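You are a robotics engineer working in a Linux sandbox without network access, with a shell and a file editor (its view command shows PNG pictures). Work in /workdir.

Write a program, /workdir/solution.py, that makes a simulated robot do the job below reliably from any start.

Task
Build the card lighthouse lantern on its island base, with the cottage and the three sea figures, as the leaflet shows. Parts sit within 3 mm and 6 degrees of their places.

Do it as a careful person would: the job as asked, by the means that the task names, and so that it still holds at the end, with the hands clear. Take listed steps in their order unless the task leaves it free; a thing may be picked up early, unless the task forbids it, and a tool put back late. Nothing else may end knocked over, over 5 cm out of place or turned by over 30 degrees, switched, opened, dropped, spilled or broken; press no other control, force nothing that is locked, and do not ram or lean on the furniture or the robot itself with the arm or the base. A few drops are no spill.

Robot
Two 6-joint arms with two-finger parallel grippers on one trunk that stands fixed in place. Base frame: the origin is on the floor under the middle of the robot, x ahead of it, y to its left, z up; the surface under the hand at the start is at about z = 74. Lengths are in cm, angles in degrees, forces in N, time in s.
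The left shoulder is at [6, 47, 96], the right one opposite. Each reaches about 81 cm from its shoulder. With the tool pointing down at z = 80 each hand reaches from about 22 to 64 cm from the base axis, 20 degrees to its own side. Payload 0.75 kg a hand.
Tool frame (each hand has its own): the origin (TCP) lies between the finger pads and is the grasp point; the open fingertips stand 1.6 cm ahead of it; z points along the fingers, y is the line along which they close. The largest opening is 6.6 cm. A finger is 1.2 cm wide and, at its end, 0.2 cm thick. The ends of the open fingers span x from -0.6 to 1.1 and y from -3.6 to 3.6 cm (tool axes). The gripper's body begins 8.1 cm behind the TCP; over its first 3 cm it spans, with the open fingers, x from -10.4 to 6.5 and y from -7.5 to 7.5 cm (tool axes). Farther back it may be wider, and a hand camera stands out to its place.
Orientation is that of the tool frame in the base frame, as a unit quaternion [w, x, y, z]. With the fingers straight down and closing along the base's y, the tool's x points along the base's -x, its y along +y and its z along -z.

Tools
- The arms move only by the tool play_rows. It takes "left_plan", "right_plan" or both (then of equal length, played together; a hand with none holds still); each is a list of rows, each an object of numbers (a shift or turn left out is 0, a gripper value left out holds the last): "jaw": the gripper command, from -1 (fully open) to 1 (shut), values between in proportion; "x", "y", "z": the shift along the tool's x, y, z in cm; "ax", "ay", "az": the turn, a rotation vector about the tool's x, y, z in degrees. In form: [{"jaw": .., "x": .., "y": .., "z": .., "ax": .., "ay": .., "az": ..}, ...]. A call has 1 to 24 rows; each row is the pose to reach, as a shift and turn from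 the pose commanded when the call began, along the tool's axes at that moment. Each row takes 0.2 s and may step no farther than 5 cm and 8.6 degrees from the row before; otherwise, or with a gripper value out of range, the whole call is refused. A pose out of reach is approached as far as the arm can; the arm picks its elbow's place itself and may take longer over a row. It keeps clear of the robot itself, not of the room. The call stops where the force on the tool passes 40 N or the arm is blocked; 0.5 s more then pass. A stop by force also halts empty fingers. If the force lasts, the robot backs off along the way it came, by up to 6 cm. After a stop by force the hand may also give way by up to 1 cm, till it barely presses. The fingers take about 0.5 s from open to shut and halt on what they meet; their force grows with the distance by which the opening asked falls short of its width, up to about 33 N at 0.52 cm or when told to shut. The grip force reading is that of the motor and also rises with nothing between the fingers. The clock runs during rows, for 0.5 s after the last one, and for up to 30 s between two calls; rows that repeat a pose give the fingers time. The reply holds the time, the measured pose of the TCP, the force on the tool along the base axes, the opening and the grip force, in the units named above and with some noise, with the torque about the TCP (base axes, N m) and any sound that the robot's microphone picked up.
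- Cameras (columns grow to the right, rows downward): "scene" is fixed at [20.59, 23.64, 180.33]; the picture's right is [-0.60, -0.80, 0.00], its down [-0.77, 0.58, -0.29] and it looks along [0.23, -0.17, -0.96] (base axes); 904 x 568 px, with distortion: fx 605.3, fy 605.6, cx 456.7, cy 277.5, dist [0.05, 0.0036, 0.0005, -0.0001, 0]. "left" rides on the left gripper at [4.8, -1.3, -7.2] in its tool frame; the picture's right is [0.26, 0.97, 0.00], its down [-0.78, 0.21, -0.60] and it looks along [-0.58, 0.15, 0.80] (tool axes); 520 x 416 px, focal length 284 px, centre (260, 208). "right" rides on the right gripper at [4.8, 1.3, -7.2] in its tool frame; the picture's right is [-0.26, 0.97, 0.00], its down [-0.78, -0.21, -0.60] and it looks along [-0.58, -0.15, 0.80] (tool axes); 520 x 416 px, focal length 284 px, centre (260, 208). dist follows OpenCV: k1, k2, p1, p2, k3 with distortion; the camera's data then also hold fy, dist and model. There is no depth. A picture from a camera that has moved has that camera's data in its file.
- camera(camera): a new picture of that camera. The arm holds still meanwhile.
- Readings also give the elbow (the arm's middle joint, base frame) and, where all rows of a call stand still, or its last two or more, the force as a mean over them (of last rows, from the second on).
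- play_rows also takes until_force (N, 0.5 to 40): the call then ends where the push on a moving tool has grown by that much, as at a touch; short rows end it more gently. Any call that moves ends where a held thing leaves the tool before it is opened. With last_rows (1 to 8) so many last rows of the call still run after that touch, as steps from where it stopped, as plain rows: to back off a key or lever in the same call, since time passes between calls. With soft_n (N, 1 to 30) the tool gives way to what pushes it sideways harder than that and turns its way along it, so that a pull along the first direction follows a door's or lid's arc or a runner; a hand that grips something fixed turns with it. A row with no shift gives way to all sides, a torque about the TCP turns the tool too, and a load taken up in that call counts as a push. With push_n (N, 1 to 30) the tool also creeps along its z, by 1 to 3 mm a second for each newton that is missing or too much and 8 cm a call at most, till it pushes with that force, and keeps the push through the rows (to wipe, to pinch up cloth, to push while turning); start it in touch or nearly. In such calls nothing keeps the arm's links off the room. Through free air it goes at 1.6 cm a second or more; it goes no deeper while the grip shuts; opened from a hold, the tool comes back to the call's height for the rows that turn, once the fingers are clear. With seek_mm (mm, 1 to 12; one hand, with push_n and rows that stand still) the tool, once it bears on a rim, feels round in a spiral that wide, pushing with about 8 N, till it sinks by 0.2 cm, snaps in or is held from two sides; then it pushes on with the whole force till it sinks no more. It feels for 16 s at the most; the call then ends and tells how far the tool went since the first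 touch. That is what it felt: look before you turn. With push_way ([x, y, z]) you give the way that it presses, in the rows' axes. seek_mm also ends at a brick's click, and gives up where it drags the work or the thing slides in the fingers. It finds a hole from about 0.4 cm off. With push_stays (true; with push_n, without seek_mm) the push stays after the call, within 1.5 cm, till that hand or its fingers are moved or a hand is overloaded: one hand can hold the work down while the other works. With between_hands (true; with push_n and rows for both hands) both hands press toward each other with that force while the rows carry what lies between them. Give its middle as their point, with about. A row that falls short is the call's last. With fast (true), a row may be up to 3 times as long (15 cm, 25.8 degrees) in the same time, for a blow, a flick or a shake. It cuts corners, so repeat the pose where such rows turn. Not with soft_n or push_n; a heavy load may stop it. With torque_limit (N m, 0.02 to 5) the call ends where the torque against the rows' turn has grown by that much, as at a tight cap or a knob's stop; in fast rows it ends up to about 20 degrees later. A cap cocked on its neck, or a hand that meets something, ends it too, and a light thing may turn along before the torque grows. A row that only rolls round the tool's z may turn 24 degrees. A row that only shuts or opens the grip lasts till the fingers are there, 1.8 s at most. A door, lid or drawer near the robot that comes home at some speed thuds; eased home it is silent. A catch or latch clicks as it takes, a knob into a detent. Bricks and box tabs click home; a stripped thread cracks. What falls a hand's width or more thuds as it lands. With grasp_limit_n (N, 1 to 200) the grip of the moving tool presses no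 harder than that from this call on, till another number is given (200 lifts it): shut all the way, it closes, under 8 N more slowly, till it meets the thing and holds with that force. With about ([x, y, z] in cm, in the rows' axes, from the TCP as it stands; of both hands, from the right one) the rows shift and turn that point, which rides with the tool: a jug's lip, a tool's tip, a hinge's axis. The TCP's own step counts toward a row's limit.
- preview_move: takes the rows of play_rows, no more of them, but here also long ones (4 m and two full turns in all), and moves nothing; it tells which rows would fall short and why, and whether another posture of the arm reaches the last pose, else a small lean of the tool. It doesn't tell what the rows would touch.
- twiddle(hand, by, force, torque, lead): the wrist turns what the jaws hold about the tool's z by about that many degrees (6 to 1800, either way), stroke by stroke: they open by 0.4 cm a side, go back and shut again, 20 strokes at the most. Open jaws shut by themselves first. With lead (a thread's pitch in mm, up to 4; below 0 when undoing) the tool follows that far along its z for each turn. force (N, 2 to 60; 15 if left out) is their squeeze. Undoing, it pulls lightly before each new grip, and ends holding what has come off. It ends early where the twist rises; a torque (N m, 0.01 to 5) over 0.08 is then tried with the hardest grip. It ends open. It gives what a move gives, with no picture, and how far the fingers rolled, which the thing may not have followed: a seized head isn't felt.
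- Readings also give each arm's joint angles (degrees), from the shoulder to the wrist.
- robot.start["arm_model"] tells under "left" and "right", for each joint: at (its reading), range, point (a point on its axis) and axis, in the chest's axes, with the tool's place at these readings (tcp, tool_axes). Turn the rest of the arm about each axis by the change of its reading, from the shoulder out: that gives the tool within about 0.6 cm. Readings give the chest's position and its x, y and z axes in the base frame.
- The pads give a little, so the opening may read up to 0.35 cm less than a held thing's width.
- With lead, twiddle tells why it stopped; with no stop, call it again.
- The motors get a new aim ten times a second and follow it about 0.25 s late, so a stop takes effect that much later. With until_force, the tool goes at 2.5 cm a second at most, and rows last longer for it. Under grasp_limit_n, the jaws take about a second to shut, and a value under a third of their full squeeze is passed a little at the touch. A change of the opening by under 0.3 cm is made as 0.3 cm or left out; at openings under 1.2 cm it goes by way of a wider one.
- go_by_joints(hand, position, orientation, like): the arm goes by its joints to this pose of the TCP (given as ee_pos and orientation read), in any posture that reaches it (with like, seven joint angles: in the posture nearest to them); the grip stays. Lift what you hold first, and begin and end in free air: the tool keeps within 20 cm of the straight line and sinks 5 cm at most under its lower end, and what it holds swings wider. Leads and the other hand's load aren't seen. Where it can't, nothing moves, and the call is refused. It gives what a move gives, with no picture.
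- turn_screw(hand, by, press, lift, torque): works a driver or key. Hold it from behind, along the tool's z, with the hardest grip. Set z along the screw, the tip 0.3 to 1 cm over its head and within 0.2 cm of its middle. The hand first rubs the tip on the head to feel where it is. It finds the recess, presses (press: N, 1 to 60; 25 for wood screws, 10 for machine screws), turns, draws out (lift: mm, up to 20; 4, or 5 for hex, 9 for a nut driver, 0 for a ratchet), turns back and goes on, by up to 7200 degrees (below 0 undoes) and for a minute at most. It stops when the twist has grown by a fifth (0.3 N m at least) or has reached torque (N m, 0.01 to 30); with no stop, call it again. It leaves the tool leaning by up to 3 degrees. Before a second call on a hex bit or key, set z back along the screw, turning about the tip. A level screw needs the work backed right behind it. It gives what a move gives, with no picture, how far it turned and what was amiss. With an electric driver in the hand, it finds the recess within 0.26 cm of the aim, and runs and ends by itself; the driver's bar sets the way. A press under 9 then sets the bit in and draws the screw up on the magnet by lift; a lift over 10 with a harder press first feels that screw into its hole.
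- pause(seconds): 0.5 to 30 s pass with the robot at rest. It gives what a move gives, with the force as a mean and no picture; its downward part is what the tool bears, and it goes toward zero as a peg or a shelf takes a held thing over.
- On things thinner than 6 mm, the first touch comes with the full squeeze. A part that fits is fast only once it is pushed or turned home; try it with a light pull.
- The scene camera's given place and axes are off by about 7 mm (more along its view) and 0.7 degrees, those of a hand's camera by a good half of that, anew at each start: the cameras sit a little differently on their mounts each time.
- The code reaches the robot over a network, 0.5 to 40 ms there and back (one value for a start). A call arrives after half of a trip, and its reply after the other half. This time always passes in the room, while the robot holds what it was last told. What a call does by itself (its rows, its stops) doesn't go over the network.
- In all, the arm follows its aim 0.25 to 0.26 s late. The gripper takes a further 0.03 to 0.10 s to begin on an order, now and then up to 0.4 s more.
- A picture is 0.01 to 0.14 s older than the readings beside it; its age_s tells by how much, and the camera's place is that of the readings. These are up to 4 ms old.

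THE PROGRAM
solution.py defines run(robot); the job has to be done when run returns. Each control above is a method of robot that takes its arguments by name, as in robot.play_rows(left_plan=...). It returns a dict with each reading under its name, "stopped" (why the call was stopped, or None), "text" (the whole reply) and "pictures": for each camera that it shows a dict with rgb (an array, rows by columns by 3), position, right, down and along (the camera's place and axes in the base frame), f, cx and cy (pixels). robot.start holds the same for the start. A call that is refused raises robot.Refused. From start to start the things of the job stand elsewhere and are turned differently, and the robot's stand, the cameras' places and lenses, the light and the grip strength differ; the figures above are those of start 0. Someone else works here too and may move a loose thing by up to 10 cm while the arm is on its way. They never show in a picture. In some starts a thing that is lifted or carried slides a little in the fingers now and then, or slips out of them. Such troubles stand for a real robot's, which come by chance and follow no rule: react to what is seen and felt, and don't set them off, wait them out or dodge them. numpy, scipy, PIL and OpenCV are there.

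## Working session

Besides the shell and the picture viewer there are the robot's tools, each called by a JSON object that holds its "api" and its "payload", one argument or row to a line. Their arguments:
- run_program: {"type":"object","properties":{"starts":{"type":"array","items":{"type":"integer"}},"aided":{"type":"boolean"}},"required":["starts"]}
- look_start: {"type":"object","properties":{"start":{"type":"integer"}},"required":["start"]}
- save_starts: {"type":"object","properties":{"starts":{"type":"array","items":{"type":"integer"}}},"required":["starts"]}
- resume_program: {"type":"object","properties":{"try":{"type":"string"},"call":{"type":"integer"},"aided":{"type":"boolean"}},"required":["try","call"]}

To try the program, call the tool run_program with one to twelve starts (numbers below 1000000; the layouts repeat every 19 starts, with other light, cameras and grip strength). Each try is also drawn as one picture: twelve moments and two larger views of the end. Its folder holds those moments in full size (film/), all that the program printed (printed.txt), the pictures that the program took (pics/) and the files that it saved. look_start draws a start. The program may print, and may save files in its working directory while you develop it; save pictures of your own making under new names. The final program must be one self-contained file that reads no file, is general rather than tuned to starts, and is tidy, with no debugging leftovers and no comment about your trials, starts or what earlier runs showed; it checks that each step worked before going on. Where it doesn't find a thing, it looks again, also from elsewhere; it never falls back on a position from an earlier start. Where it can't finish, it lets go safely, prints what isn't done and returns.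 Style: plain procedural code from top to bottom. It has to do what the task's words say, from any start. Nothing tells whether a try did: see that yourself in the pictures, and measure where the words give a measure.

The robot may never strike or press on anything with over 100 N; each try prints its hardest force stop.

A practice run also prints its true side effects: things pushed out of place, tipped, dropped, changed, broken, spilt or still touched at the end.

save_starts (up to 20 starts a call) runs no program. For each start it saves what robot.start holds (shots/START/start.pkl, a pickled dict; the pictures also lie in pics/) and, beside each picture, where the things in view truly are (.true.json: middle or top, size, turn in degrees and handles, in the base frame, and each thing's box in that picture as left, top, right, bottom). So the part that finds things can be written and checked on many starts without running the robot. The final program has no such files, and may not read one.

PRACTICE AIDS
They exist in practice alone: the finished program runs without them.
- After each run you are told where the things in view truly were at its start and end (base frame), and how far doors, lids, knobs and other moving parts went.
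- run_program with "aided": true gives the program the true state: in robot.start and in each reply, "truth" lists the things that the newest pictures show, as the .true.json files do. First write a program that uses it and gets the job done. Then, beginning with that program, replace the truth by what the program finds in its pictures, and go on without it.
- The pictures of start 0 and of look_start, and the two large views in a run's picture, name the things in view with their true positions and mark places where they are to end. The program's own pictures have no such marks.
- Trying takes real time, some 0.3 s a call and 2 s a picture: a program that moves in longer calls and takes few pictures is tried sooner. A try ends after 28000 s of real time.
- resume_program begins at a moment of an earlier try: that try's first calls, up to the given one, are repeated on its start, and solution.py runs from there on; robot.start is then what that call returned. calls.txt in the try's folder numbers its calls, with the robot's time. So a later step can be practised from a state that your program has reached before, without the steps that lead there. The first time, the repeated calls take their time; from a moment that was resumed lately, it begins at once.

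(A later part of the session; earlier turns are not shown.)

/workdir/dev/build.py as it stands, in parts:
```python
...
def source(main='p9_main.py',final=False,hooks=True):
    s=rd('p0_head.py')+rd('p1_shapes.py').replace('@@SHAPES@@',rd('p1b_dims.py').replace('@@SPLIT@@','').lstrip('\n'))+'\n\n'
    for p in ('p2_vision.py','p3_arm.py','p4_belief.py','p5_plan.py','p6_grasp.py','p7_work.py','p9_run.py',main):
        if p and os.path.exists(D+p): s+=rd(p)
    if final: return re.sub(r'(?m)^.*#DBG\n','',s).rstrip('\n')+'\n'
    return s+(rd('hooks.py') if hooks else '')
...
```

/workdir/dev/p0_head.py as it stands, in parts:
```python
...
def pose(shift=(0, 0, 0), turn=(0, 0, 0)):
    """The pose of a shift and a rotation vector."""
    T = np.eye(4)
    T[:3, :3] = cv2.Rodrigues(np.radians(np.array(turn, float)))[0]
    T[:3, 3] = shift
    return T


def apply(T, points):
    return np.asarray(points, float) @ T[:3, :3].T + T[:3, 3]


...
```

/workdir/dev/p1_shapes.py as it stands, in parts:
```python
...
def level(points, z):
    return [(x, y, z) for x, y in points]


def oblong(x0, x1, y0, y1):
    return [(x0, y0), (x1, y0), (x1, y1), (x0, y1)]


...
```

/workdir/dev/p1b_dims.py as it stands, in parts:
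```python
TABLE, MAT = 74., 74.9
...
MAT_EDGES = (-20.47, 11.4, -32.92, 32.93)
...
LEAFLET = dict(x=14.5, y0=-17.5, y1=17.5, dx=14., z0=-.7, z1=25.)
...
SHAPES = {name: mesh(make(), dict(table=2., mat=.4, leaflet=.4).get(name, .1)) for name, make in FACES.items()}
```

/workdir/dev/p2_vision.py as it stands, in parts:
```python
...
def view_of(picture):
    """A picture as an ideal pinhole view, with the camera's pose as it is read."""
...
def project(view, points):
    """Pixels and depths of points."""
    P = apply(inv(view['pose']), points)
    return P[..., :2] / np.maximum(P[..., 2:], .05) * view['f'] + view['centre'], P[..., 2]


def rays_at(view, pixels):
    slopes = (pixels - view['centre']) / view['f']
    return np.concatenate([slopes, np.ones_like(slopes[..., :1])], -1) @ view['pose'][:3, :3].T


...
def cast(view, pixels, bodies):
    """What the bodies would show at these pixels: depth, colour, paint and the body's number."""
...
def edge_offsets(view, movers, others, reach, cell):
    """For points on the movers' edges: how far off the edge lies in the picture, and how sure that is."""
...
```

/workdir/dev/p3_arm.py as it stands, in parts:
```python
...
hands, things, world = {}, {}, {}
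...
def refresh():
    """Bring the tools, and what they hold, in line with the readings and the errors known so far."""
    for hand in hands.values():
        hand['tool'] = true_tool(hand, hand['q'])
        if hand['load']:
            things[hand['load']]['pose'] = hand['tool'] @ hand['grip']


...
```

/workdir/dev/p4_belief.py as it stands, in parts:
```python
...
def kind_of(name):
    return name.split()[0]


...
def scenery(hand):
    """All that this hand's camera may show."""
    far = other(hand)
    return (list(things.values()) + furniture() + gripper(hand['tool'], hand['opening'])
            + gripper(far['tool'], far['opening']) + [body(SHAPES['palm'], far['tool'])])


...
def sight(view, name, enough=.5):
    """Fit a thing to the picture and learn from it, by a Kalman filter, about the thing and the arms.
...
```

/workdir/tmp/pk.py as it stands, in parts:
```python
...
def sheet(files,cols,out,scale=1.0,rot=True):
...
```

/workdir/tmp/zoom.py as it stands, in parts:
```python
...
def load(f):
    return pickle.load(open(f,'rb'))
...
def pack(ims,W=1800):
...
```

```bash
cd /workdir/dev; cat p9_run.py m_survey.py hooks.py build.py core.py calib.py; cat ../tmp/pk.py ../tmp/zoom.py; tail -25 ../runs/008_start14/log.txt; ls ../runs/008_start14 | head -50
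```

```text
# ---------------------------------------------------------------- the job

def begin(robot):
    for state in (hands, things, world):
        state.clear()
    unknowns = max(rows.stop for rows in ROWS.values())
    world.update(robot=robot, spread=np.zeros((unknowns, unknowns)), holders=[])
    for side in ('left', 'right'):
        shoulder = np.add(robot.start['arm_model'][side]['point'][1], robot.start['chest position'])
        hands[side] = dict(side=side, shoulder=shoulder, error=np.zeros(18), load=None, jaw=-1., sag=SAG.copy())
        world['spread'][ROWS[side], ROWS[side]] = np.diag(ARM_DOUBT ** 2)
    take_readings(robot.start)
    for side, hand in hands.items():
        view, outward = view_of(robot.start['pictures'][side]), np.sign(hand['shoulder'][1])
        mount = inv(hand['read']) @ view['pose']
        hand.update(mount=mount, given_mount=mount, mount_spread=spread_of(.35, .25), seen_at=hand['q'],
                    command=hand['q'].copy(), sent=hand['read'],
                    rest=posture(hand, pose((33, 33 * outward, 98)) @ leaning(-25 * outward, 10)))
        find_mount(hand, view)


def run(robot):
    begin(robot)
    survey()
    print('missing', missing())
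    for n in things: note('FOUND', n, middle(n), turn_of(things[n]['pose']), things[n]['score'], truth(n))


import pickle as _pk, time as _tm, os as _os
_D = dict(n=0, t0=_tm.time(), t=0, truth={}, calls=0, log=None)
_NAME={'widest tower drum':'drum1','wide tower drum':'drum2','medium tower drum':'drum3','narrow tower drum':'drum4','narrowest tower drum':'drum5','tower gallery':'gallery','battery tea light':'light','lantern glazing':'glazing','lantern dome':'dome','cottage roof':'roof','cottage gable':'gable','cottage wall':'wall','whale figure':'whale','seahorse figure':'seahorse','boat figure':'boat'}
def _fmt(x):
    if isinstance(x, (float, np.floating)): return f'{x:.2f}'
    if isinstance(x, np.ndarray): return '[' + ' '.join(f'{v:.2f}' for v in x.ravel()) + ']'
    return str(x)
def note(*a):
    print(f"{_D['calls']}|{_D['t']:.0f}|{_tm.time()-_D['t0']:.0f}", *map(_fmt, a), file=_D['log'], flush=True)
def state():
    return dict(hands={s: {k: (v.copy() if isinstance(v, np.ndarray) else v) for k, v in h.items()} for s, h in hands.items()},
                things={n: {k: v for k, v in t.items() if k != 'shape'} for n, t in things.items()},
                world=_pk.loads(_pk.dumps({k: v for k, v in world.items() if k != 'robot'})))
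def keep(view):
    _D['n'] += 1
    note('PIC', _D['n'], view['hand']['side'], view['gain'])
    _pk.dump(dict(state(), image=view['image'].astype('u1'), side=view['hand']['side'], f=view['f'], centre=view['centre'], gain=view['gain'], truth=_D['truth']), open(f"s{_D['n']:03d}.pk", 'wb'))
def truth(name):
    c = [t for t in _D['truth'] or [] if _NAME.get(t['name']) == kind_of(name)]
    if not c or name not in things: return None
    t = min(c, key=lambda t: norm(middle(name) - t['centre']))
    return t['centre'], t['yaw'], t['tilt']
class _Spy:
    def __init__(self, robot): self.r = robot; self.start = robot.start; self.Refused = robot.Refused; _D['truth'] = robot.start.get('truth')
    def __getattr__(self, k):
        def call(**kw):
            r = getattr(self.r, k)(**kw); _D['calls'] += 1; _D['t'] = r.get('t', _D['t']); _D['truth'] = r.get('truth', _D['truth']); _D['last'] = r
            extra = [l for l in r['text'].split('\n') if any(w in l.lower() for w in ('sound', 'heard', 'short', 'left the', 'microphone'))]
            if extra: note('TEXT', extra)
            return r
        return call
_run = run
def run(robot):
    _D.update(log=open('log.txt', 'w'), t0=_tm.time(), n=0, calls=0)
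    try:
        _run(_Spy(robot))
    finally:
        note('END'); _pk.dump(state(), open('end.pk', 'wb'))
import sys,re,os
D=os.path.dirname(os.path.abspath(__file__))+'/'
def rd(n): return open(D+n).read()
def source(main='p9_main.py',final=False,hooks=True):
    s=rd('p0_head.py')+rd('p1_shapes.py').replace('@@SHAPES@@',rd('p1b_dims.py').replace('@@SPLIT@@','').lstrip('\n'))+'\n\n'
    for p in ('p2_vision.py','p3_arm.py','p4_belief.py','p5_plan.py','p6_grasp.py','p7_work.py','p9_run.py',main):
        if p and os.path.exists(D+p): s+=rd(p)
    if final: return re.sub(r'(?m)^.*#DBG\n','',s).rstrip('\n')+'\n'
    return s+(rd('hooks.py') if hooks else '')
if __name__=='__main__':
    a=sys.argv[1:]; open('/workdir/solution.py','w').write(source(*( [a[0]] if a and a[0]!='final' else []),final='final' in a))
# dev loader: exec the vision parts into this namespace
import os,sys,pickle,json,time,glob
_d=os.path.dirname(os.path.abspath(__file__))+'/'
def _rd(n): return open(_d+n).read()
def source(parts=('p2_vision.py',)):
    return _rd('p0_head.py')+_rd('p1_shapes.py').replace('@@SHAPES@@',_rd('p1b_dims.py').replace('@@SPLIT@@',''))+''.join(_rd(p) for p in parts)
exec(source())
np.set_printoptions(precision=2,suppress=True,linewidth=170)
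sys.path.insert(0,'/workdir/tmp')
from zoom import pack,load
def tool_of(r,h):
    q=r[h+'_orientation']; T=pose(r[h+'_ee_pos']); T[:3,:3]=Rotation.from_quat([*q[1:],q[0]]).as_matrix(); return T
def overlay(view,movers,others,s=1.,box=None,reach=2.5):
    im=cv2.resize(view['image'][:,:,::-1].astype('u1'),None,fx=s,fy=s,interpolation=cv2.INTER_CUBIC)
    pts,n,off,g,w=edge_offsets(view,movers,others,reach,3)
    for p,o,gg in zip(project(view,pts)[0],off,g):
        col=(0,255,0) if gg>.3 and abs(o)<1.2 else (0,0,255)
        cv2.circle(im,tuple(int(v) for v in ((p+.5)*s-.5)*16),int(16*(.6+s/8)),col,-1,cv2.LINE_AA,4)
    if box is not None:
        if box is True:
            px=project(view,pts)[0]; box=(*(px.min(0)-12),*(px.max(0)+12)) if len(px) else (0,0,50,50)
        x0,y0,x1,y1=[max(0,int(v*s)) for v in box]; im=im[y0:y1,x0:x1]
    return np.ascontiguousarray(im[::-1,::-1]) if view['image'].shape[1]==520 else im
def render(view,bodies):
    h,w=view['image'].shape[:2]; out=[]
    for y in range(0,h,16):
        out.append(cast(view,np.stack(np.meshgrid(np.arange(w)*1.,np.arange(y,min(h,y+16))*1.),-1),bodies)[1])
    im=np.vstack(out)[:,:,::-1].astype('u1'); return np.ascontiguousarray(im[::-1,::-1]) if w==520 else im
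NAME={'widest tower drum':'drum1','wide tower drum':'drum2','medium tower drum':'drum3','narrow tower drum':'drum4','narrowest tower drum':'drum5','tower gallery':'gallery','battery tea light':'light','lantern glazing':'glazing','lantern dome':'dome','cottage roof':'roof','cottage gable':'gable','cottage wall':'wall','whale figure':'whale','seahorse figure':'seahorse','boat figure':'boat'}
MOUNT0={}
def finger_items(o): return [(n+s,pose(sg*o/2*Y)) for n in('finger_','knuckle_') for s,sg in(('a',1),('b',-1))]
# multi-view calibration of shape parameters (dev only)
import core, copy
from core import *
from scipy.spatial import cKDTree
G=core.__dict__
def listify(o):
    if isinstance(o,dict): return {k:listify(v) for k,v in o.items()}
    if isinstance(o,(list,tuple)): return [listify(v) for v in o]
    return o
def get(p): return eval(p,G)
def put(p,v): exec(f'{p}={float(v)!r}',G)
def prepare(params):
    import re
    for n in {re.match(r'\w+',p).group() for p in params}: G[n]=listify(G[n])
def remesh(names):
    for n in names: SHAPES[n].update(mesh(FACES[n](),dict(table=2.,mat=.4,leaflet=.4).get(n,.1)))
def derivs(names,params):
    out={}
    for n in names:
        V=np.array([t for t,_ in FACES[n]()]).reshape(-1,3); D={}
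        for k,p in enumerate(params):
            v=get(p); put(p,v+1e-5); W=np.array([t for t,_ in FACES[n]()]).reshape(-1,3); put(p,v)
            if W.shape==V.shape:
                d=(W-V)/1e-5
                if 0<abs(d).max()<50: D[k]=d
        out[n]=(cKDTree(V),D,cKDTree(SHAPES[n]['points']))
    return out
def adjust(obs,blocks,params,sig,plan,verbose=True,cell=4):
    """obs: dict(view,cam(block key),T0, items=[(shape,blockkey or None,local pose,use)]); blocks: key->dict(pose0,x,sig); camera pose = block pose @ T0"""
    prepare(params); p0=np.array([get(p) for p in params],float); sig=np.broadcast_to(sig,len(params))
    keys=list(blocks); at={k:len(params)+6*i for i,k in enumerate(keys)}; N=len(params)+6*len(keys)
    names=sorted({it[0] for o in obs for it in o['items']}); used=sorted({it[0] for o in obs for it in o['items'] if it[3]})
    for reach,slack in plan:
        DV=derivs(used,params); rows=[]; stat={}
        for o in obs:
            v=o['view']; v['pose']=bpose(blocks,o['cam'])@o.get('T0',np.eye(4)); B=bodies_of(o,blocks); o['n']=0
            for i,(n,key,L,use) in enumerate(o['items']):
                if not use: continue
                px,dz=project(v,apply(B[i]['pose'],B[i]['shape']['points'][::5]))
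                if not (in_frame(v,px,4)&(dz>1)&(dz<o.get('far',45))).any(): continue
                pts,nr,off,g,w=edge_offsets(v,[B[i]],B[:i]+B[i+1:],reach,cell)
                if len(pts)<4: continue
                Jc=np.einsum('ni,nij->nj',nr,flow(v,pts,bpose(blocks,o['cam'])[:3,3])); cols=list(range(at[o['cam']],at[o['cam']]+6)); J=[-Jc]
                if key is not None: J.append(np.einsum('ni,nij->nj',nr,flow(v,pts,bpose(blocks,key)[:3,3]))); cols+=list(range(at[key],at[key]+6))
                tree,D,pt=DV[n]; loc=apply(inv(B[i]['pose']),pts); E=SHAPES[n]['edges'][SHAPES[n]['edge_of'][pt.query(loc)[1]]]
                t=(norm(loc-E[:,0],axis=1)/norm(E[:,1]-E[:,0],axis=1))[:,None]; ia,ib=tree.query(E[:,0])[1],tree.query(E[:,1])[1]
                for k,d in D.items(): J.append((((d[ia]*(1-t)+d[ib]*t)@B[i]['pose'][:3,:3].T)*Jc[:,:3]).sum(1)[:,None]); cols.append(k)
                rows.append((np.array(cols),np.hstack(J),off,g*w)); ok=(g>.3)&(abs(off)<1.2); s=stat.setdefault(n,[0,0,0]); s[0]+=ok.sum(); s[1]+=len(ok); s[2]+=(off[ok]**2).sum(); o['n']+=ok.sum()
        x=np.r_[np.array([get(p) for p in params])-p0,np.concatenate([blocks[k]['x'] for k in keys])]
        P=np.r_[sig,np.concatenate([blocks[k]['sig'] for k in keys])]**-2.; d=np.zeros(N)
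        for sc in np.geomspace(reach,slack,5):
            A=np.diag(P); b=-P*x
            for c,J,off,w in rows:
                ww=w/(1+((off-J@d[c])/sc)**2)**2; A[np.ix_(c,c)]+=J.T@(J*ww[:,None]); b[c]+=J.T@(ww*off)
            d=np.linalg.solve(A,b)
        for k,p in enumerate(params): put(p,get(p)+d[k])
        for k in keys: blocks[k]['x']=blocks[k]['x']+d[at[k]:at[k]+6]
        if params: remesh(names)
    sd=np.sqrt(np.diag(inv(A)))
    if verbose:
        print({n:(int(s[0]),round(float(s[0]/s[1]),2),round(float(np.sqrt(s[2]/max(s[0],1))),2)) for n,s in stat.items()})
        print('; '.join(f"{p.replace(chr(39),'')}={get(p):.3f}({sd[k]*1000:.0f})" for k,p in enumerate(params)))
    for o in obs: o['view']['pose']=bpose(blocks,o['cam'])@o.get('T0',np.eye(4))
def bpose(blocks,k): return nudged(blocks[k]['pose0'],blocks[k]['x'])
def blk(T,s,t): return dict(pose0=T,x=np.zeros(6),sig=np.r_[np.broadcast_to(s,3),np.broadcast_to(t,3)]*1.)
def bodies_of(o,blocks): return [body(SHAPES[n],L if k is None else bpose(blocks,k)@L) for n,k,L,u in o['items']]
def show(o,blocks,s=1.,box=None,only=None):
    B=bodies_of(o,blocks); m=[i for i,it in enumerate(o['items']) if (it[3] if only is None else it[0] in only)]
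    return overlay(o['view'],[B[i] for i in m],[b for i,b in enumerate(B) if i not in m],s,box)
def keys(name,*ks): return [f'{name}[{k!r}]' for k in (ks or G[name])]
import sys,pickle,cv2,numpy as np,os
def sheet(files,cols,out,scale=1.0,rot=True):
    ims=[]
    for f in files:
        d=pickle.load(open(f,'rb')); i=d['pic']['rgb'][:,:,::-1].copy()
        if rot and i.shape[1]==520: i=cv2.rotate(i,cv2.ROTATE_180)
        i=cv2.resize(i,None,fx=scale,fy=scale,interpolation=cv2.INTER_AREA if scale<1 else cv2.INTER_CUBIC)
        cv2.putText(i,os.path.basename(f)[:-4],(3,16),0,0.55,(0,255,255),2); ims.append(i)
    h=max(i.shape[0] for i in ims); w=max(i.shape[1] for i in ims)
    M=np.zeros((-(-len(ims)//cols)*h,cols*w,3),np.uint8)
    for k,i in enumerate(ims): M[(k//cols)*h:(k//cols)*h+i.shape[0],(k%cols)*w:(k%cols)*w+i.shape[1]]=i
    cv2.imwrite(out,M)
if __name__=='__main__': sheet(sys.argv[4:],int(sys.argv[2]),sys.argv[1],float(sys.argv[3]))
import sys,pickle,cv2,numpy as np
def load(f):
    return pickle.load(open(f,'rb'))
def crop(im,x0,y0,x1,y1,s,grid=20):
    c=cv2.resize(im[y0:y1,x0:x1],None,fx=s,fy=s,interpolation=cv2.INTER_CUBIC)
    if grid:
        for x in range(-(-x0//grid)*grid,x1,grid):
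            X=int((x-x0+.5)*s); cv2.line(c,(X,0),(X,6),(0,255,255),1); cv2.putText(c,str(x),(X-12,18),0,.38,(0,255,255),1)
        for y in range(-(-y0//grid)*grid,y1,grid):
            Y=int((y-y0+.5)*s); cv2.line(c,(0,Y),(6,Y),(0,255,255),1); cv2.putText(c,str(y),(8,Y+4),0,.38,(0,255,255),1)
    return c
def pack(ims,W=1800):
    rows=[];cur=[];w=0
    for i in ims:
        if w+i.shape[1]>W and cur: rows.append(cur);cur=[];w=0
        cur.append(i);w+=i.shape[1]
    rows.append(cur)
    H=sum(max(i.shape[0] for i in r) for r in rows); W=max(sum(i.shape[1] for i in r) for r in rows)
    M=np.zeros((H,W,3),np.uint8);y=0
    for r in rows:
        x=0
        for i in r: M[y:y+i.shape[0],x:x+i.shape[1]]=i;x+=i.shape[1]
        y+=max(i.shape[0] for i in r)
    return M
def up(f): 
    i=load(f)['pic']['rgb'][:,:,::-1]
    return np.ascontiguousarray(i[::-1,::-1] if i.shape[1]==520 else i)
if __name__=='__main__':
    ims=[]
    for a in sys.argv[2:]:
        f,r=a.split(':'); r=r.split(','); ims.append(crop(up(f),*map(int,r[:4]),float(r[4])))
    cv2.imwrite(sys.argv[1],pack(ims))
62|123|115 PIC 27 right [1.01 1.02 1.10]
62|123|115   sight right island 0.91 142 [-0.18 -0.06 -0.07 0.06 -0.07 0.21] sd [0.15 0.19 0.18 0.28 0.29 0.31]
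62|123|115   identify [52.00 -21.00 76.70] ('wall', 'boat') False 0.54 wall
62|123|115   sight right wall b 0.60 97 [-0.04 0.02 0.00 0.07 0.25 0.07] sd [0.32 0.31 0.07 0.52 1.01 2.01]
62|123|116   identify [36.25 -22.50 76.70] ('wall', 'boat') False 0.69 boat
62|123|116   sight right boat 0.75 113 [0.03 -0.02 -0.01 -0.18 -0.18 -0.02] sd [0.32 0.32 0.07 0.52 1.01 2.01]
62|123|116 FOUND island [51.86 -2.55 75.98] [-0.02 -0.01 -0.71] 0.70 None
62|123|116 FOUND dome [42.79 19.25 77.01] [-0.01 -0.83 0.81] 0.88 ([43.2, 19.7, 76.8], -100.0, 0)
62|123|116 FOUND drum5 [71.84 29.46 75.40] [-0.65 -1.41 0.05] 0.86 ([71.8, 30.3, 75.6], 115.0, 0)
62|123|116 FOUND drum1 [59.65 15.55 76.63] [0.99 -1.07 0.23] 0.76 ([60.1, 16.2, 76.5], 164.0, 0)
62|123|116 FOUND drum4 [39.96 6.28 76.61] [0.05 -0.18 1.12] 0.95 ([40.5, 6.6, 76.5], 151.0, 0)
62|123|116 FOUND roof [35.18 -10.54 77.57] [-0.21 1.29 148.55] 0.54 ([35.9, -10.5, 77.4], -120.0, 0)
62|123|116 FOUND glazing [52.47 24.11 76.96] [0.37 -0.52 -0.09] 0.76 ([52.8, 24.7, 76.9], 101.0, 0)
62|123|116 FOUND light [52.44 15.36 76.70] [0.13 -2.17 -0.06] 0.86 ([53.0, 15.9, 76.4], -40.0, 0)
62|123|116 FOUND gable a [58.98 -20.64 78.94] [0.18 -0.68 0.94] 0.64 ([60.5, -21.0, 78.5], -90.0, 90)
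62|123|116 FOUND drum3 [41.39 36.67 75.55] [1.06 0.19 0.66] 0.83 ([41.5, 37.1, 75.6], 4.0, 0)
62|123|116 FOUND drum2 [54.40 39.18 75.62] [0.03 -0.33 -0.27] 0.93 ([54.5, 39.8, 75.6], 10.0, 0)
62|123|116 FOUND gallery [31.54 36.90 74.70] [0.45 -0.12 -1.20] 0.90 ([31.6, 37.3, 75.0], -112.0, 0)
62|123|116 FOUND gable b [59.45 -31.09 78.46] [0.40 -0.78 0.53] 0.72 ([60.5, -30.5, 78.5], -90.0, 90)
62|123|116 FOUND whale [44.20 -21.66 77.04] [0.15 0.07 -0.82] 0.83 ([45.0, -21.1, 77.2], -90.0, 90)
62|123|116 FOUND seahorse [43.35 -30.81 78.33] [1.07 6.12 -1.19] 0.61 ([45.0, -30.5, 78.1], -90.0, 90)
62|123|116 FOUND wall a [52.02 -30.94 76.84] [0.06 0.30 -0.89] 0.68 ([53.0, -30.4, 76.9], -90.0, 90)
62|123|116 FOUND wall b [51.89 -20.89 77.00] [0.24 0.31 -0.34] 0.54 ([53.0, -20.4, 76.9], -90.0, 90)
62|123|116 FOUND boat [36.09 -22.32 78.13] [-0.44 -0.71 -2.10] 0.69 None
62|123|116 END
calls.txt
end.pk
film
film.png
log.txt
pics
printed.txt
s001.pk
s002.pk
s003.pk
s004.pk
s005.pk
s006.pk
s007.pk
s008.pk
s009.pk
s010.pk
s011.pk
s012.pk
s013.pk
s014.pk
s015.pk
s016.pk
s017.pk
s018.pk
s019.pk
s020.pk
s021.pk
s022.pk
s023.pk
s024.pk
s025.pk
s026.pk
s027.pk
solution.py
```

View /workdir/start0/pics/000_scene.png

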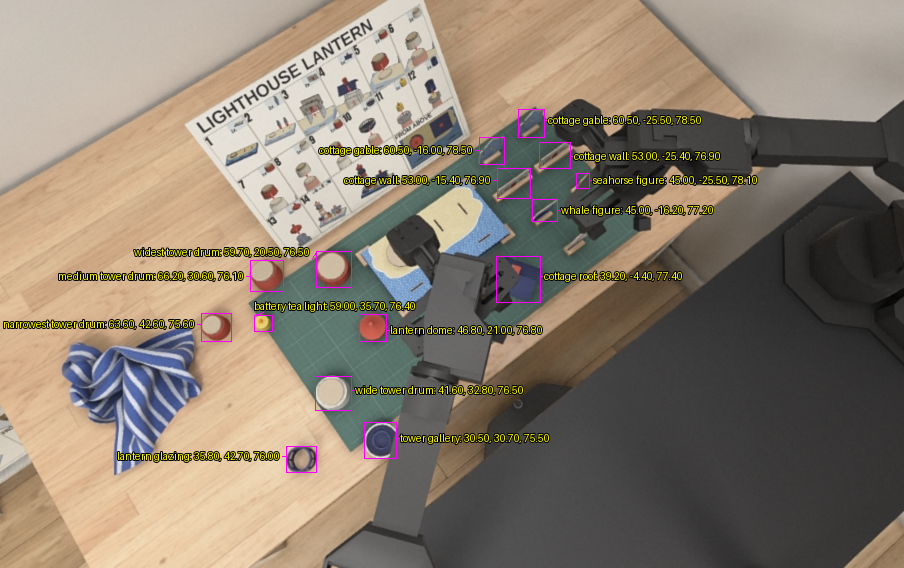

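```bash
cd /workdir; cat > tmp/lay.py <<'E'
import json,glob,pickle,numpy as np
NAME={'widest tower drum':'d1','wide tower drum':'d2','medium tower drum':'d3','narrow tower drum':'d4','narrowest tower drum':'d5','tower gallery':'gal','battery tea light':'li','lantern glazing':'glz','lantern dome':'dome','cottage roof':'roof','cottage gable':'gab','cottage wall':'wall','whale figure':'wh','seahorse figure':'sea','boat figure':'boat'}
for s in range(19):
    T={}
    for f in glob.glob(f'shots/{s}/pics/*.true.json'):
        j=json.load(open(f)); j=j if isinstance(j,list) else j.get('things',j)
        for t in j:
            T[(NAME.get(t['name'],t['name']),tuple(t['centre']))]=t
    r=pickle.load(open(f'shots/{s}/start.pkl','rb'))
    g=[c for (n,c) in T if n=='gab']
    print(s,'sh',np.round(np.add(r['arm_model']['left']['point'][1],r['chest position']),1),np.round(np.add(r['arm_model']['right']['point'][1],r['chest position']),1),'gab',sorted(g))
    print('   ',' '.join(f"{n}({c[0]:.0f},{c[1]:.0f}{'' if not t['tilt'] else ',T%d'%t['tilt']}{',y%d'%t['yaw'] if n=='roof' else ''})" for (n,c),t in sorted(T.items()) if n not in('gab','wall','wh','sea','boat')))
print(list(T.values())[0])
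E
python tmp/lay.py
```

```text
0 sh [ 6. 47. 96.] [  6. -47.  96.] gab [(60.5, -25.5, 78.5), (60.5, -16.0, 78.5)]
    d1(60,20) d2(42,33) d3(66,31,T11) d4(33,16) d5(64,43) dome(47,21) gal(30,31,T15) glz(36,43) li(59,36) roof(39,-4,y32)
1 sh [ 6. 47. 96.] [  6. -47.  96.] gab [(60.5, -30.5, 78.5), (60.5, -21.0, 78.5)]
    d1(65,27,T15) d2(36,36) d3(64,40) d4(46,17) d5(52,18) dome(30,9,T5) gal(39,25) glz(52,37) li(60,16) roof(35,-9,y98)
2 sh [ 6. 47. 96.] [  6. -47.  96.] gab [(60.5, -30.5, 78.5), (60.5, -21.0, 78.5)]
    d1(60,18) d2(46,27) d3(37,12) d4(51,40) d5(75,27) dome(34,20) gal(37,30) glz(61,38) li(54,17) roof(32,-1,y164)
3 sh [ 6. 47. 96.] [  6. -47.  96.] gab [(60.5, -30.5, 78.5), (60.5, -21.0, 78.5)]
    d1(60,15) d2(39,6) d3(58,28) d4(70,35) d5(44,19) dome(45,32,T24) gal(35,27) glz(74,26) li(30,-12,T25) roof(38,-4,y-90)
4 sh [ 6. 47. 96.] [  6. -47.  96.] gab [(55.5, -35.5, 78.5), (55.5, -26.0, 78.5)]
    d1(54,11) d2(53,34) d3(65,18) d4(41,36) d5(34,0) dome(44,11) gal(28,16) glz(53,21) li(37,29) roof(32,-15,y-3)
5 sh [ 6. 47. 96.] [  6. -47.  96.] gab [(60.5, -30.5, 78.5), (60.5, -21.0, 78.5)]
    d1(48,33,T11) d2(40,15) d3(62,31) d4(30,12,T15) d5(52,14) dome(40,5) gal(32,25) glz(73,29) li(34,39) roof(34,-4,y46)
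6 sh [ 6. 47. 96.] [  6. -47.  96.] gab [(55.5, -35.5, 78.5), (55.5, -26.0, 78.5)]
    d1(55,13) d2(68,17) d3(28,16) d4(49,32) d5(29,3) dome(29,-7) gal(36,33) glz(37,20) li(48,26) roof(30,-18,T2,y90)
7 sh [ 6. 47. 96.] [  6. -47.  96.] gab [(60.5, -30.5, 78.5), (60.5, -21.0, 78.5)]
    d1(57,22) d2(44,27) d3(73,26) d4(42,17) d5(39,37) dome(31,11,T36) gal(34,26) glz(56,42) li(48,34) roof(36,-3,y61)
8 sh [ 6. 47. 96.] [  6. -47.  96.] gab [(60.5, -25.5, 78.5), (60.5, -16.0, 78.5)]
    d1(60,23) d2(52,25) d3(48,44) d4(41,1) d5(44,22) dome(57,43) gal(34,43) glz(52,36) li(29,-10) roof(31,13,T8,y98)
9 sh [ 6. 47. 96.] [  6. -47.  96.] gab [(60.5, -30.5, 78.5), (60.5, -21.0, 78.5)]
    d1(60,28) d2(38,36) d3(71,28) d4(34,12) d5(36,3) dome(49,36) gal(32,26,T24) glz(59,41) li(63,-8) roof(34,-9,y43)
10 sh [ 6. 47. 96.] [  6. -47.  96.] gab [(60.5, -30.5, 78.5), (60.5, -21.0, 78.5)]
    d1(48,39) d2(42,28) d3(64,38) d4(55,27) d5(76,25) dome(39,9) gal(32,30,T19) glz(58,15) li(30,9) roof(35,-1,y-141)
11 sh [ 6. 47. 96.] [  6. -47.  96.] gab [(55.5, -25.5, 78.5), (55.5, -16.0, 78.5)]
    d1(49,26) d2(31,31) d3(60,33,T19) d4(32,22) d5(29,11) dome(40,42) gal(31,41) glz(50,38,T16) li(57,10) roof(30,-9,y14)
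12 sh [ 6. 47. 96.] [  6. -47.  96.] gab [(60.5, -40.5, 78.5), (60.5, -31.0, 78.5)]
    d1(46,18) d2(33,8) d3(48,7) d4(43,33) d5(34,28) dome(31,-4,T26) gal(55,27) glz(67,18) li(63,-24) roof(41,-14,y-90)
13 sh [ 6. 47. 96.] [  6. -47.  96.] gab [(60.5, -30.5, 78.5), (60.5, -21.0, 78.5)]
    d1(60,18) d2(47,36) d3(51,16) d4(31,13,T18) d5(65,37) dome(52,24) gal(32,29,T23) glz(40,27) li(67,26,T90) roof(38,3,y-23)
14 sh [ 6. 47. 96.] [  6. -47.  96.] gab [(60.5, -30.5, 78.5), (60.5, -21.0, 78.5)]
    d1(60,16) d2(54,40) d3(42,37) d4(40,7) d5(72,30) dome(43,20) gal(32,37) glz(53,25) li(53,16) roof(36,-10,y-120)
15 sh [ 6. 47. 96.] [  6. -47.  96.] gab [(60.5, -30.5, 78.5), (60.5, -21.0, 78.5)]
    d1(60,18) d2(57,38) d3(52,29) d4(33,17) d5(52,18) dome(44,18) gal(39,25) glz(49,38) li(30,-15) roof(36,0,y-126)
16 sh [ 6. 47. 96.] [  6. -47.  96.] gab [(60.5, -30.5, 78.5), (60.5, -21.0, 78.5)]
    d1(42,39) d2(69,34) d3(61,18) d4(41,18) d5(52,18) dome(31,10,T24) gal(35,28) glz(46,25) li(35,16) roof(37,-0,y83)
17 sh [ 6. 47. 96.] [  6. -47.  96.] gab [(60.5, -30.5, 78.5), (60.5, -21.0, 78.5)]
    d1(60,18) d2(32,10) d3(44,18) d4(36,18) d5(61,30) dome(51,33,T5) gal(36,31,T24) glz(40,39) li(34,-15) roof(33,-3,T8,y-90)
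18 sh [ 6. 47. 96.] [  6. -47.  96.] gab [(55.5, -30.5, 78.5), (55.5, -21.0, 78.5)]
    d1(55,18) d2(31,38) d3(60,34) d4(28,22) d5(40,27) dome(31,-0) gal(51,40) glz(47,27) li(54,27) roof(33,-12,y-55)
{'name': 'widest tower drum', 'centre': [54.8, 18.0, 76.5], 'size': [6.0, 6.0, 3.2], 'yaw': -90.0, 'tilt': 0, 'foot_top_z': [74.9, 78.1], 'box': [194, 171, 240, 219]}
```

View /workdir/tmp/leaf.png

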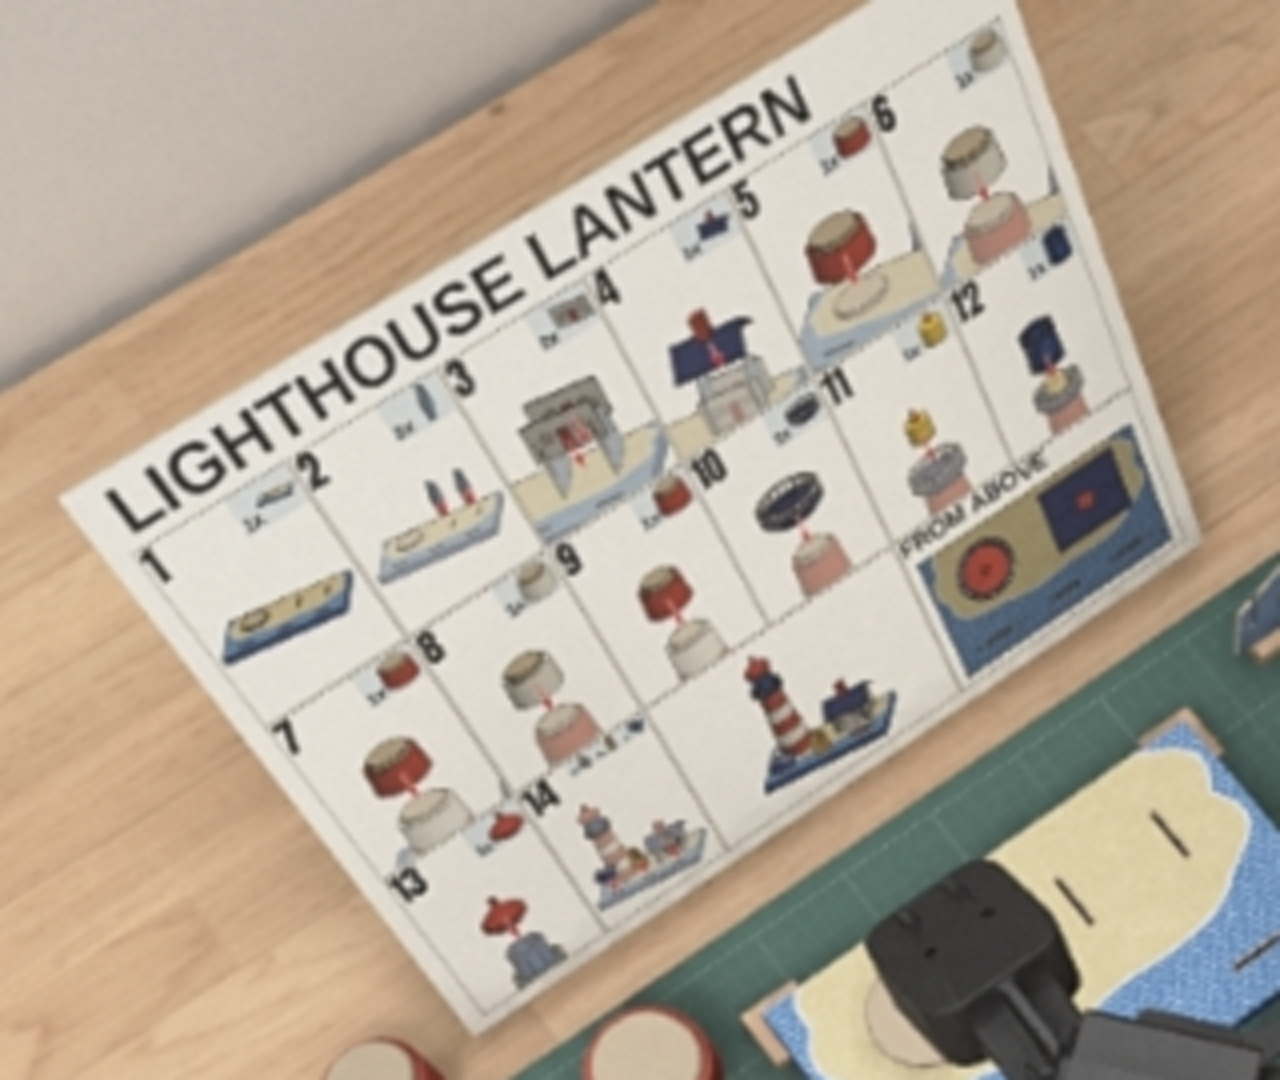

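```bash
cd /workdir; cat > dev/full.py <<'E'
# dev loader: whole program without hooks; restore() a saved state
import os,sys,pickle,json,time,glob
sys.path.insert(0,'/workdir/dev'); sys.path.insert(0,'/workdir/tmp')
import build
from zoom import pack,load
QUIET=[False]
def _fmt(x):
    if isinstance(x,(float,np.floating)): return f'{x:.2f}'
    if isinstance(x,np.ndarray): return '['+' '.join(f'{v:.2f}' for v in x.ravel())+']'
    return str(x)
def note(*a):
    if not QUIET[0]: print(*map(_fmt,a))
def keep(v): pass
def truth(n): return None
exec(compile(build.source(main=None,hooks=False),'sol','exec'))
np.set_printoptions(precision=2,suppress=True,linewidth=170)
def restore(f):
    d=load(f)
    for s,k in((hands,'hands'),(things,'things'),(world,'world')): s.clear(); s.update(d[k])
    for n,t in things.items(): t['shape']=SHAPES[kind_of(n)]
    refresh()
    if 'image' in d:
        h=hands[d['side']]
        return dict(image=d['image'].astype('f4'),f=d['f'],centre=d['centre'],gain=d['gain'],hand=h,pose=h['tool']@h['mount'],truth=d['truth'])
def upright(im): return np.ascontiguousarray(im[::-1,::-1]) if im.shape[1]/im.shape[0]==1.25 else im
def overlay(view,movers,others,s=1.,box=None,reach=2.5):
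    im=cv2.resize(view['image'][:,:,::-1].astype('u1'),None,fx=s,fy=s,interpolation=cv2.INTER_CUBIC)
    pts,n,off,g,w=edge_offsets(view,movers,others,reach,3)
    for p,o,gg in zip(project(view,pts)[0],off,g):
        col=(0,255,0) if gg>.3 and abs(o)<1.2 else (0,0,255)
        cv2.circle(im,tuple(int(v) for v in ((p+.5)*s-.5)*16),int(16*(.6+s/8)),col,-1,cv2.LINE_AA,4)
    if box is not None:
        if box is True:
            px=project(view,pts)[0]; box=(*(px.min(0)-12),*(px.max(0)+12)) if len(px) else (0,0,50,50)
        x0,y0,x1,y1=[max(0,int(v*s)) for v in box]; im=im[y0:y1,x0:x1]
    return np.ascontiguousarray(im[::-1,::-1]) if view['image'].shape[1]==520 else im
def show(view,names,s=1.,box=None):
    B=scenery(view['hand']); return overlay(view,[b for b in B if b['name'] in names],[b for b in B if b['name'] not in names],s,box)
def render(view,bodies):
    h,w=view['image'].shape[:2]; out=[]
    for y in range(0,h,16):
        out.append(cast(view,np.stack(np.meshgrid(np.arange(w)*1.,np.arange(y,min(h,y+16))*1.),-1),bodies)[1])
    return upright(np.vstack(out)[:,:,::-1].astype('u1'))
def label(im,t): im=np.ascontiguousarray(im); cv2.putText(im,str(t),(3,14),0,.5,(0,255,255),1,cv2.LINE_AA); return im
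def raw(f,s=1.):
    return label(cv2.resize(upright(load(f)['image'][:,:,::-1]),None,fx=s,fy=s,interpolation=cv2.INTER_AREA if s<1 else cv2.INTER_CUBIC),os.path.basename(f)[:-3]+' '+load(f)['side'][0])
E
cat > tmp/sheet.py <<'E'
import sys; sys.path.insert(0,'/workdir/dev')
from full import *
# sheet.py run scale n1 n2 ... (a-b ranges)
d=glob.glob(f'/workdir/runs/{int(sys.argv[1]):03d}_*')[0]; ns=[]
for a in sys.argv[3:]:
    ns+=list(range(int(a.split('-')[0]),int(a.split('-')[-1])+1))
cv2.imwrite('/workdir/tmp/a.png',pack([raw(f'{d}/s{n:03d}.pk',float(sys.argv[2])) for n in ns if os.path.exists(f'{d}/s{n:03d}.pk')],1600))
E
export OMP_NUM_THREADS=1 OPENBLAS_NUM_THREADS=1; python tmp/sheet.py 8 .5 1-27
```

```text
(no output)
```

View /workdir/tmp/a.png

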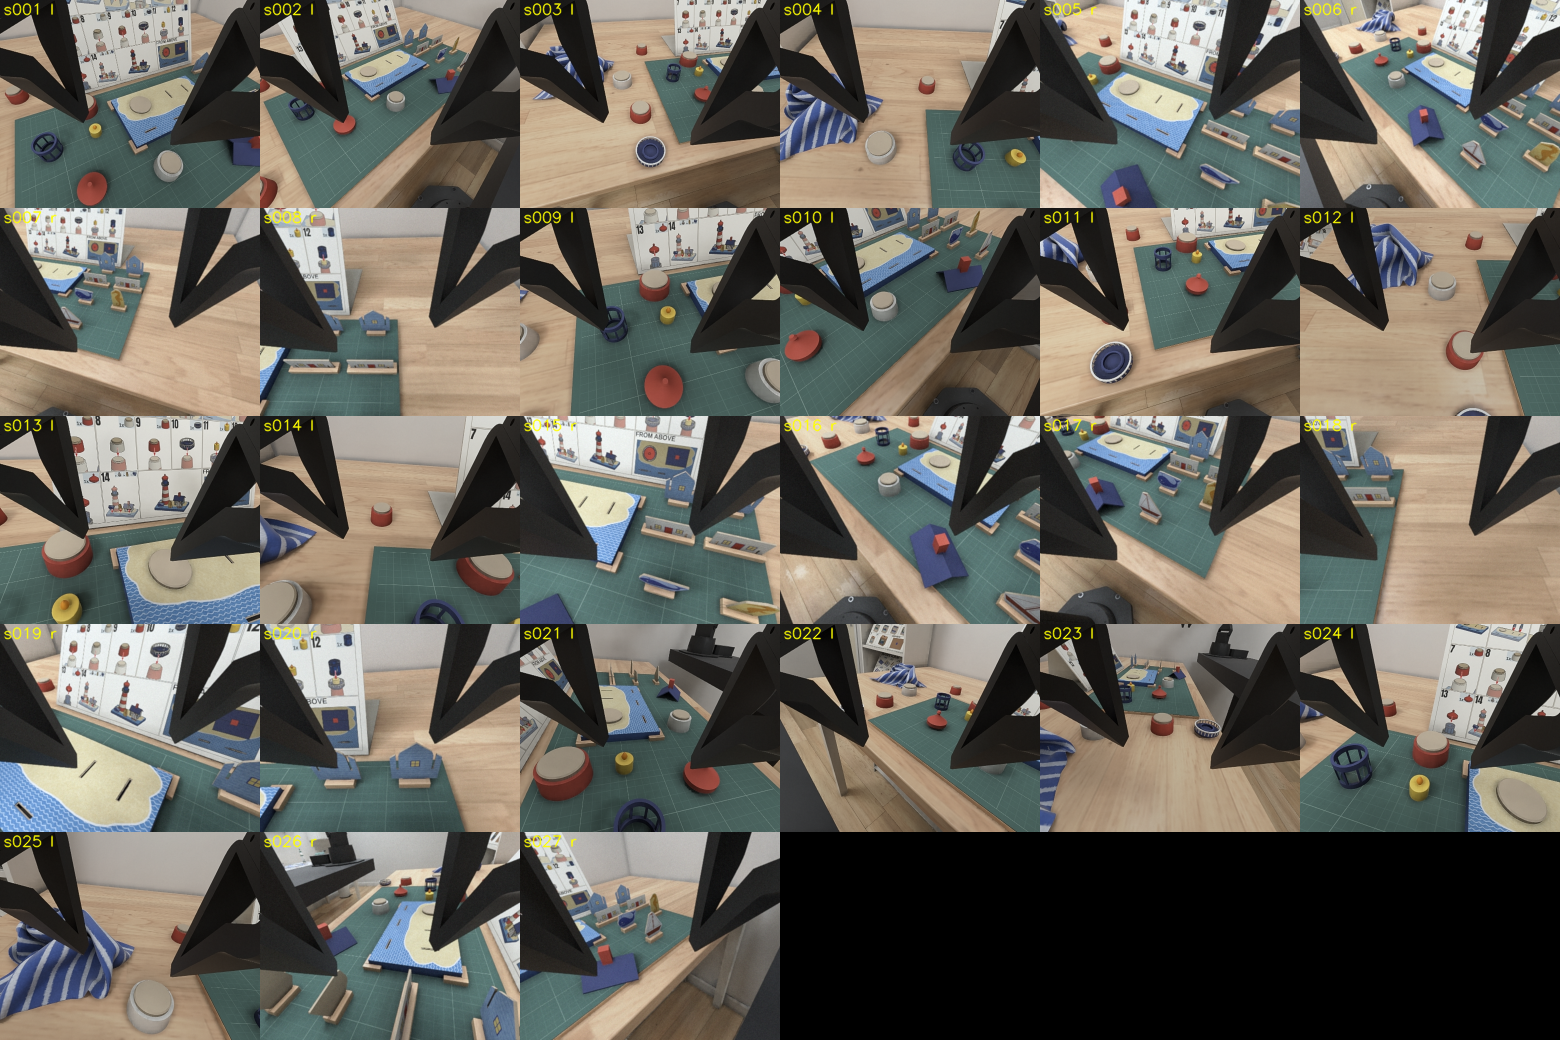

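```bash
cd /workdir; cat > tmp/l1.py <<'E'
import sys; sys.path.insert(0,'/workdir/dev')
from full import *
ims=[]
end=load('runs/008_start14/end.pk')
for n in (2,5,7,8,20,21,24,27):
    v=restore(f'runs/008_start14/s{n:03d}.pk'); QUIET[0]=True
    r=sight(v,'island')
    T=things['island']['pose']; L=LEAFLET
    P=apply(T,[(L['x'],L['y0'],L['z0']),(L['x'],L['y1'],L['z0']),(L['x']+L['dx'],L['y1'],L['z1']),(L['x']+L['dx'],L['y0'],L['z1'])])
    im=v['image'][:,:,::-1].astype('u1').copy()
    for a,b in zip(P,np.roll(P,1,0)):
        px,d=project(v,np.linspace(a,b,60))
        for p in px[d>1]: cv2.circle(im,tuple(int(x) for x in p),1,(0,0,255),-1)
    ims.append(label(upright(im),f'{n} {r}'))
cv2.imwrite('tmp/a.png',pack(ims,1600))
E
export OMP_NUM_THREADS=1 OPENBLAS_NUM_THREADS=1; python tmp/l1.py
```

```text
(no output)
```

View /workdir/tmp/a.png

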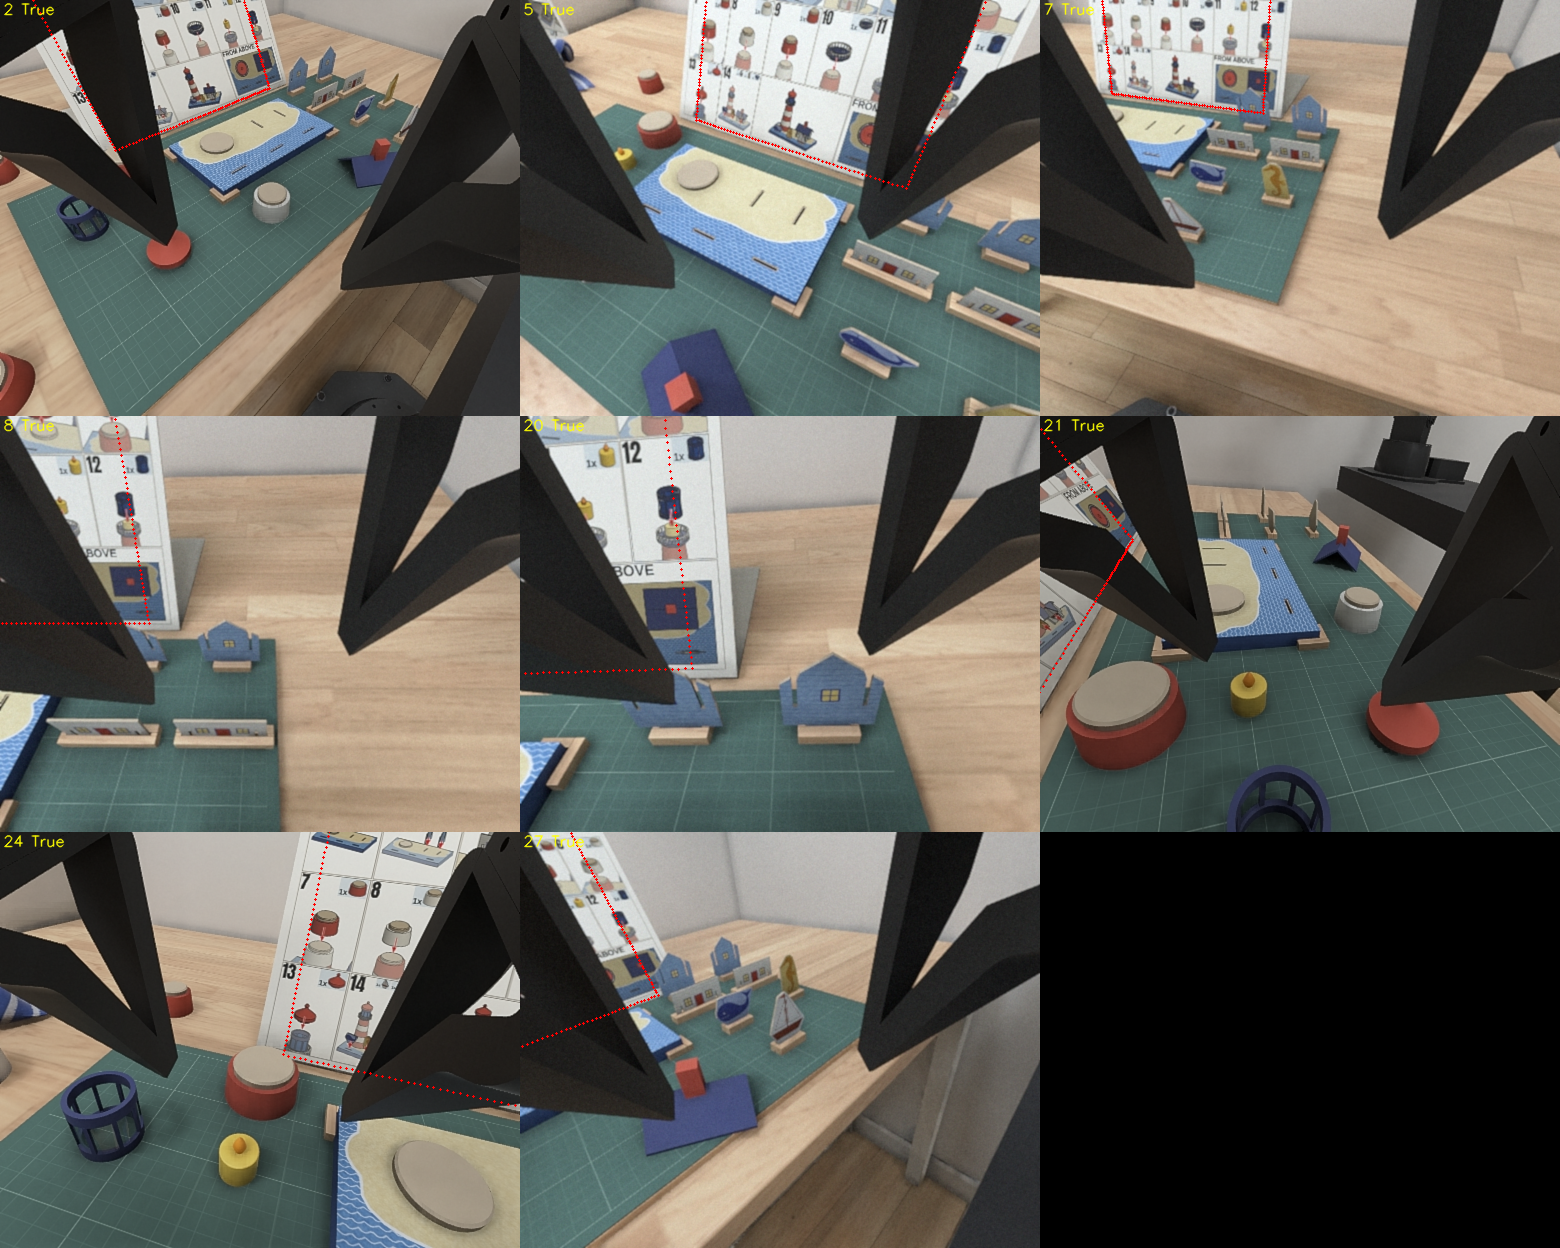

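```bash
cd /workdir; cat > tmp/l2.py <<'E'
import sys; sys.path.insert(0,'/workdir/dev')
from full import *
def kit(s):
    g=[]
    for f in glob.glob(f'shots/{s}/pics/*scene*.true.json'):
        j=json.load(open(f)); j=j if isinstance(j,list) else j.get('things',j)
        g+=[t['centre'] for t in j if t['name']=='cottage gable']
    g=min(g,key=lambda c:c[1]); return pose((g[0]-8,g[1]+28.5,MAT))
r=load('shots/0/start.pkl'); v=view_of(r['pictures']['scene']); K=kit(0)
for nm,p in dict(bl=(265,247),br=(470,137)).items():
    d=rays_at(v,np.array(p,float)); e=v['pose'][:3,3]; P=e+d*(74.1-e[2])/d[2]; print(nm,P-K[:3,3])
    if nm=='bl': yl=P[1]
d=rays_at(v,np.array((186.,127))); P=e+d*(yl-e[1])/d[1]; print('tl',P-K[:3,3])
ims=[]
for s in range(19):
    r=load(f'shots/{s}/start.pkl'); v=view_of(r['pictures']['scene']); K=kit(s)
    P=apply(K,[(13.7,-21.5,-.8),(13.7,21.5,-.8),(26,21.5,29),(26,-21.5,29)])
    im=v['image'][:,:,::-1].astype('u1').copy()
    M=apply(K,level(oblong(*MAT_EDGES),0))
    for Q in (P,M): cv2.polylines(im,[project(v,Q)[0].astype('i4')],True,(0,0,255),1)
    ims.append(label(cv2.resize(im[:480,60:700],None,fx=.5,fy=.5,interpolation=cv2.INTER_AREA),s))
cv2.imwrite('tmp/a.png',pack(ims,1600))
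E
export OMP_NUM_THREADS=1 OPENBLAS_NUM_THREADS=1; python tmp/l2.py
```

```text
bl [19.5  26.47 -0.8 ]
br [ 14.84 -17.9   -0.8 ]
tl [ 63.47  26.47 -17.73]
```

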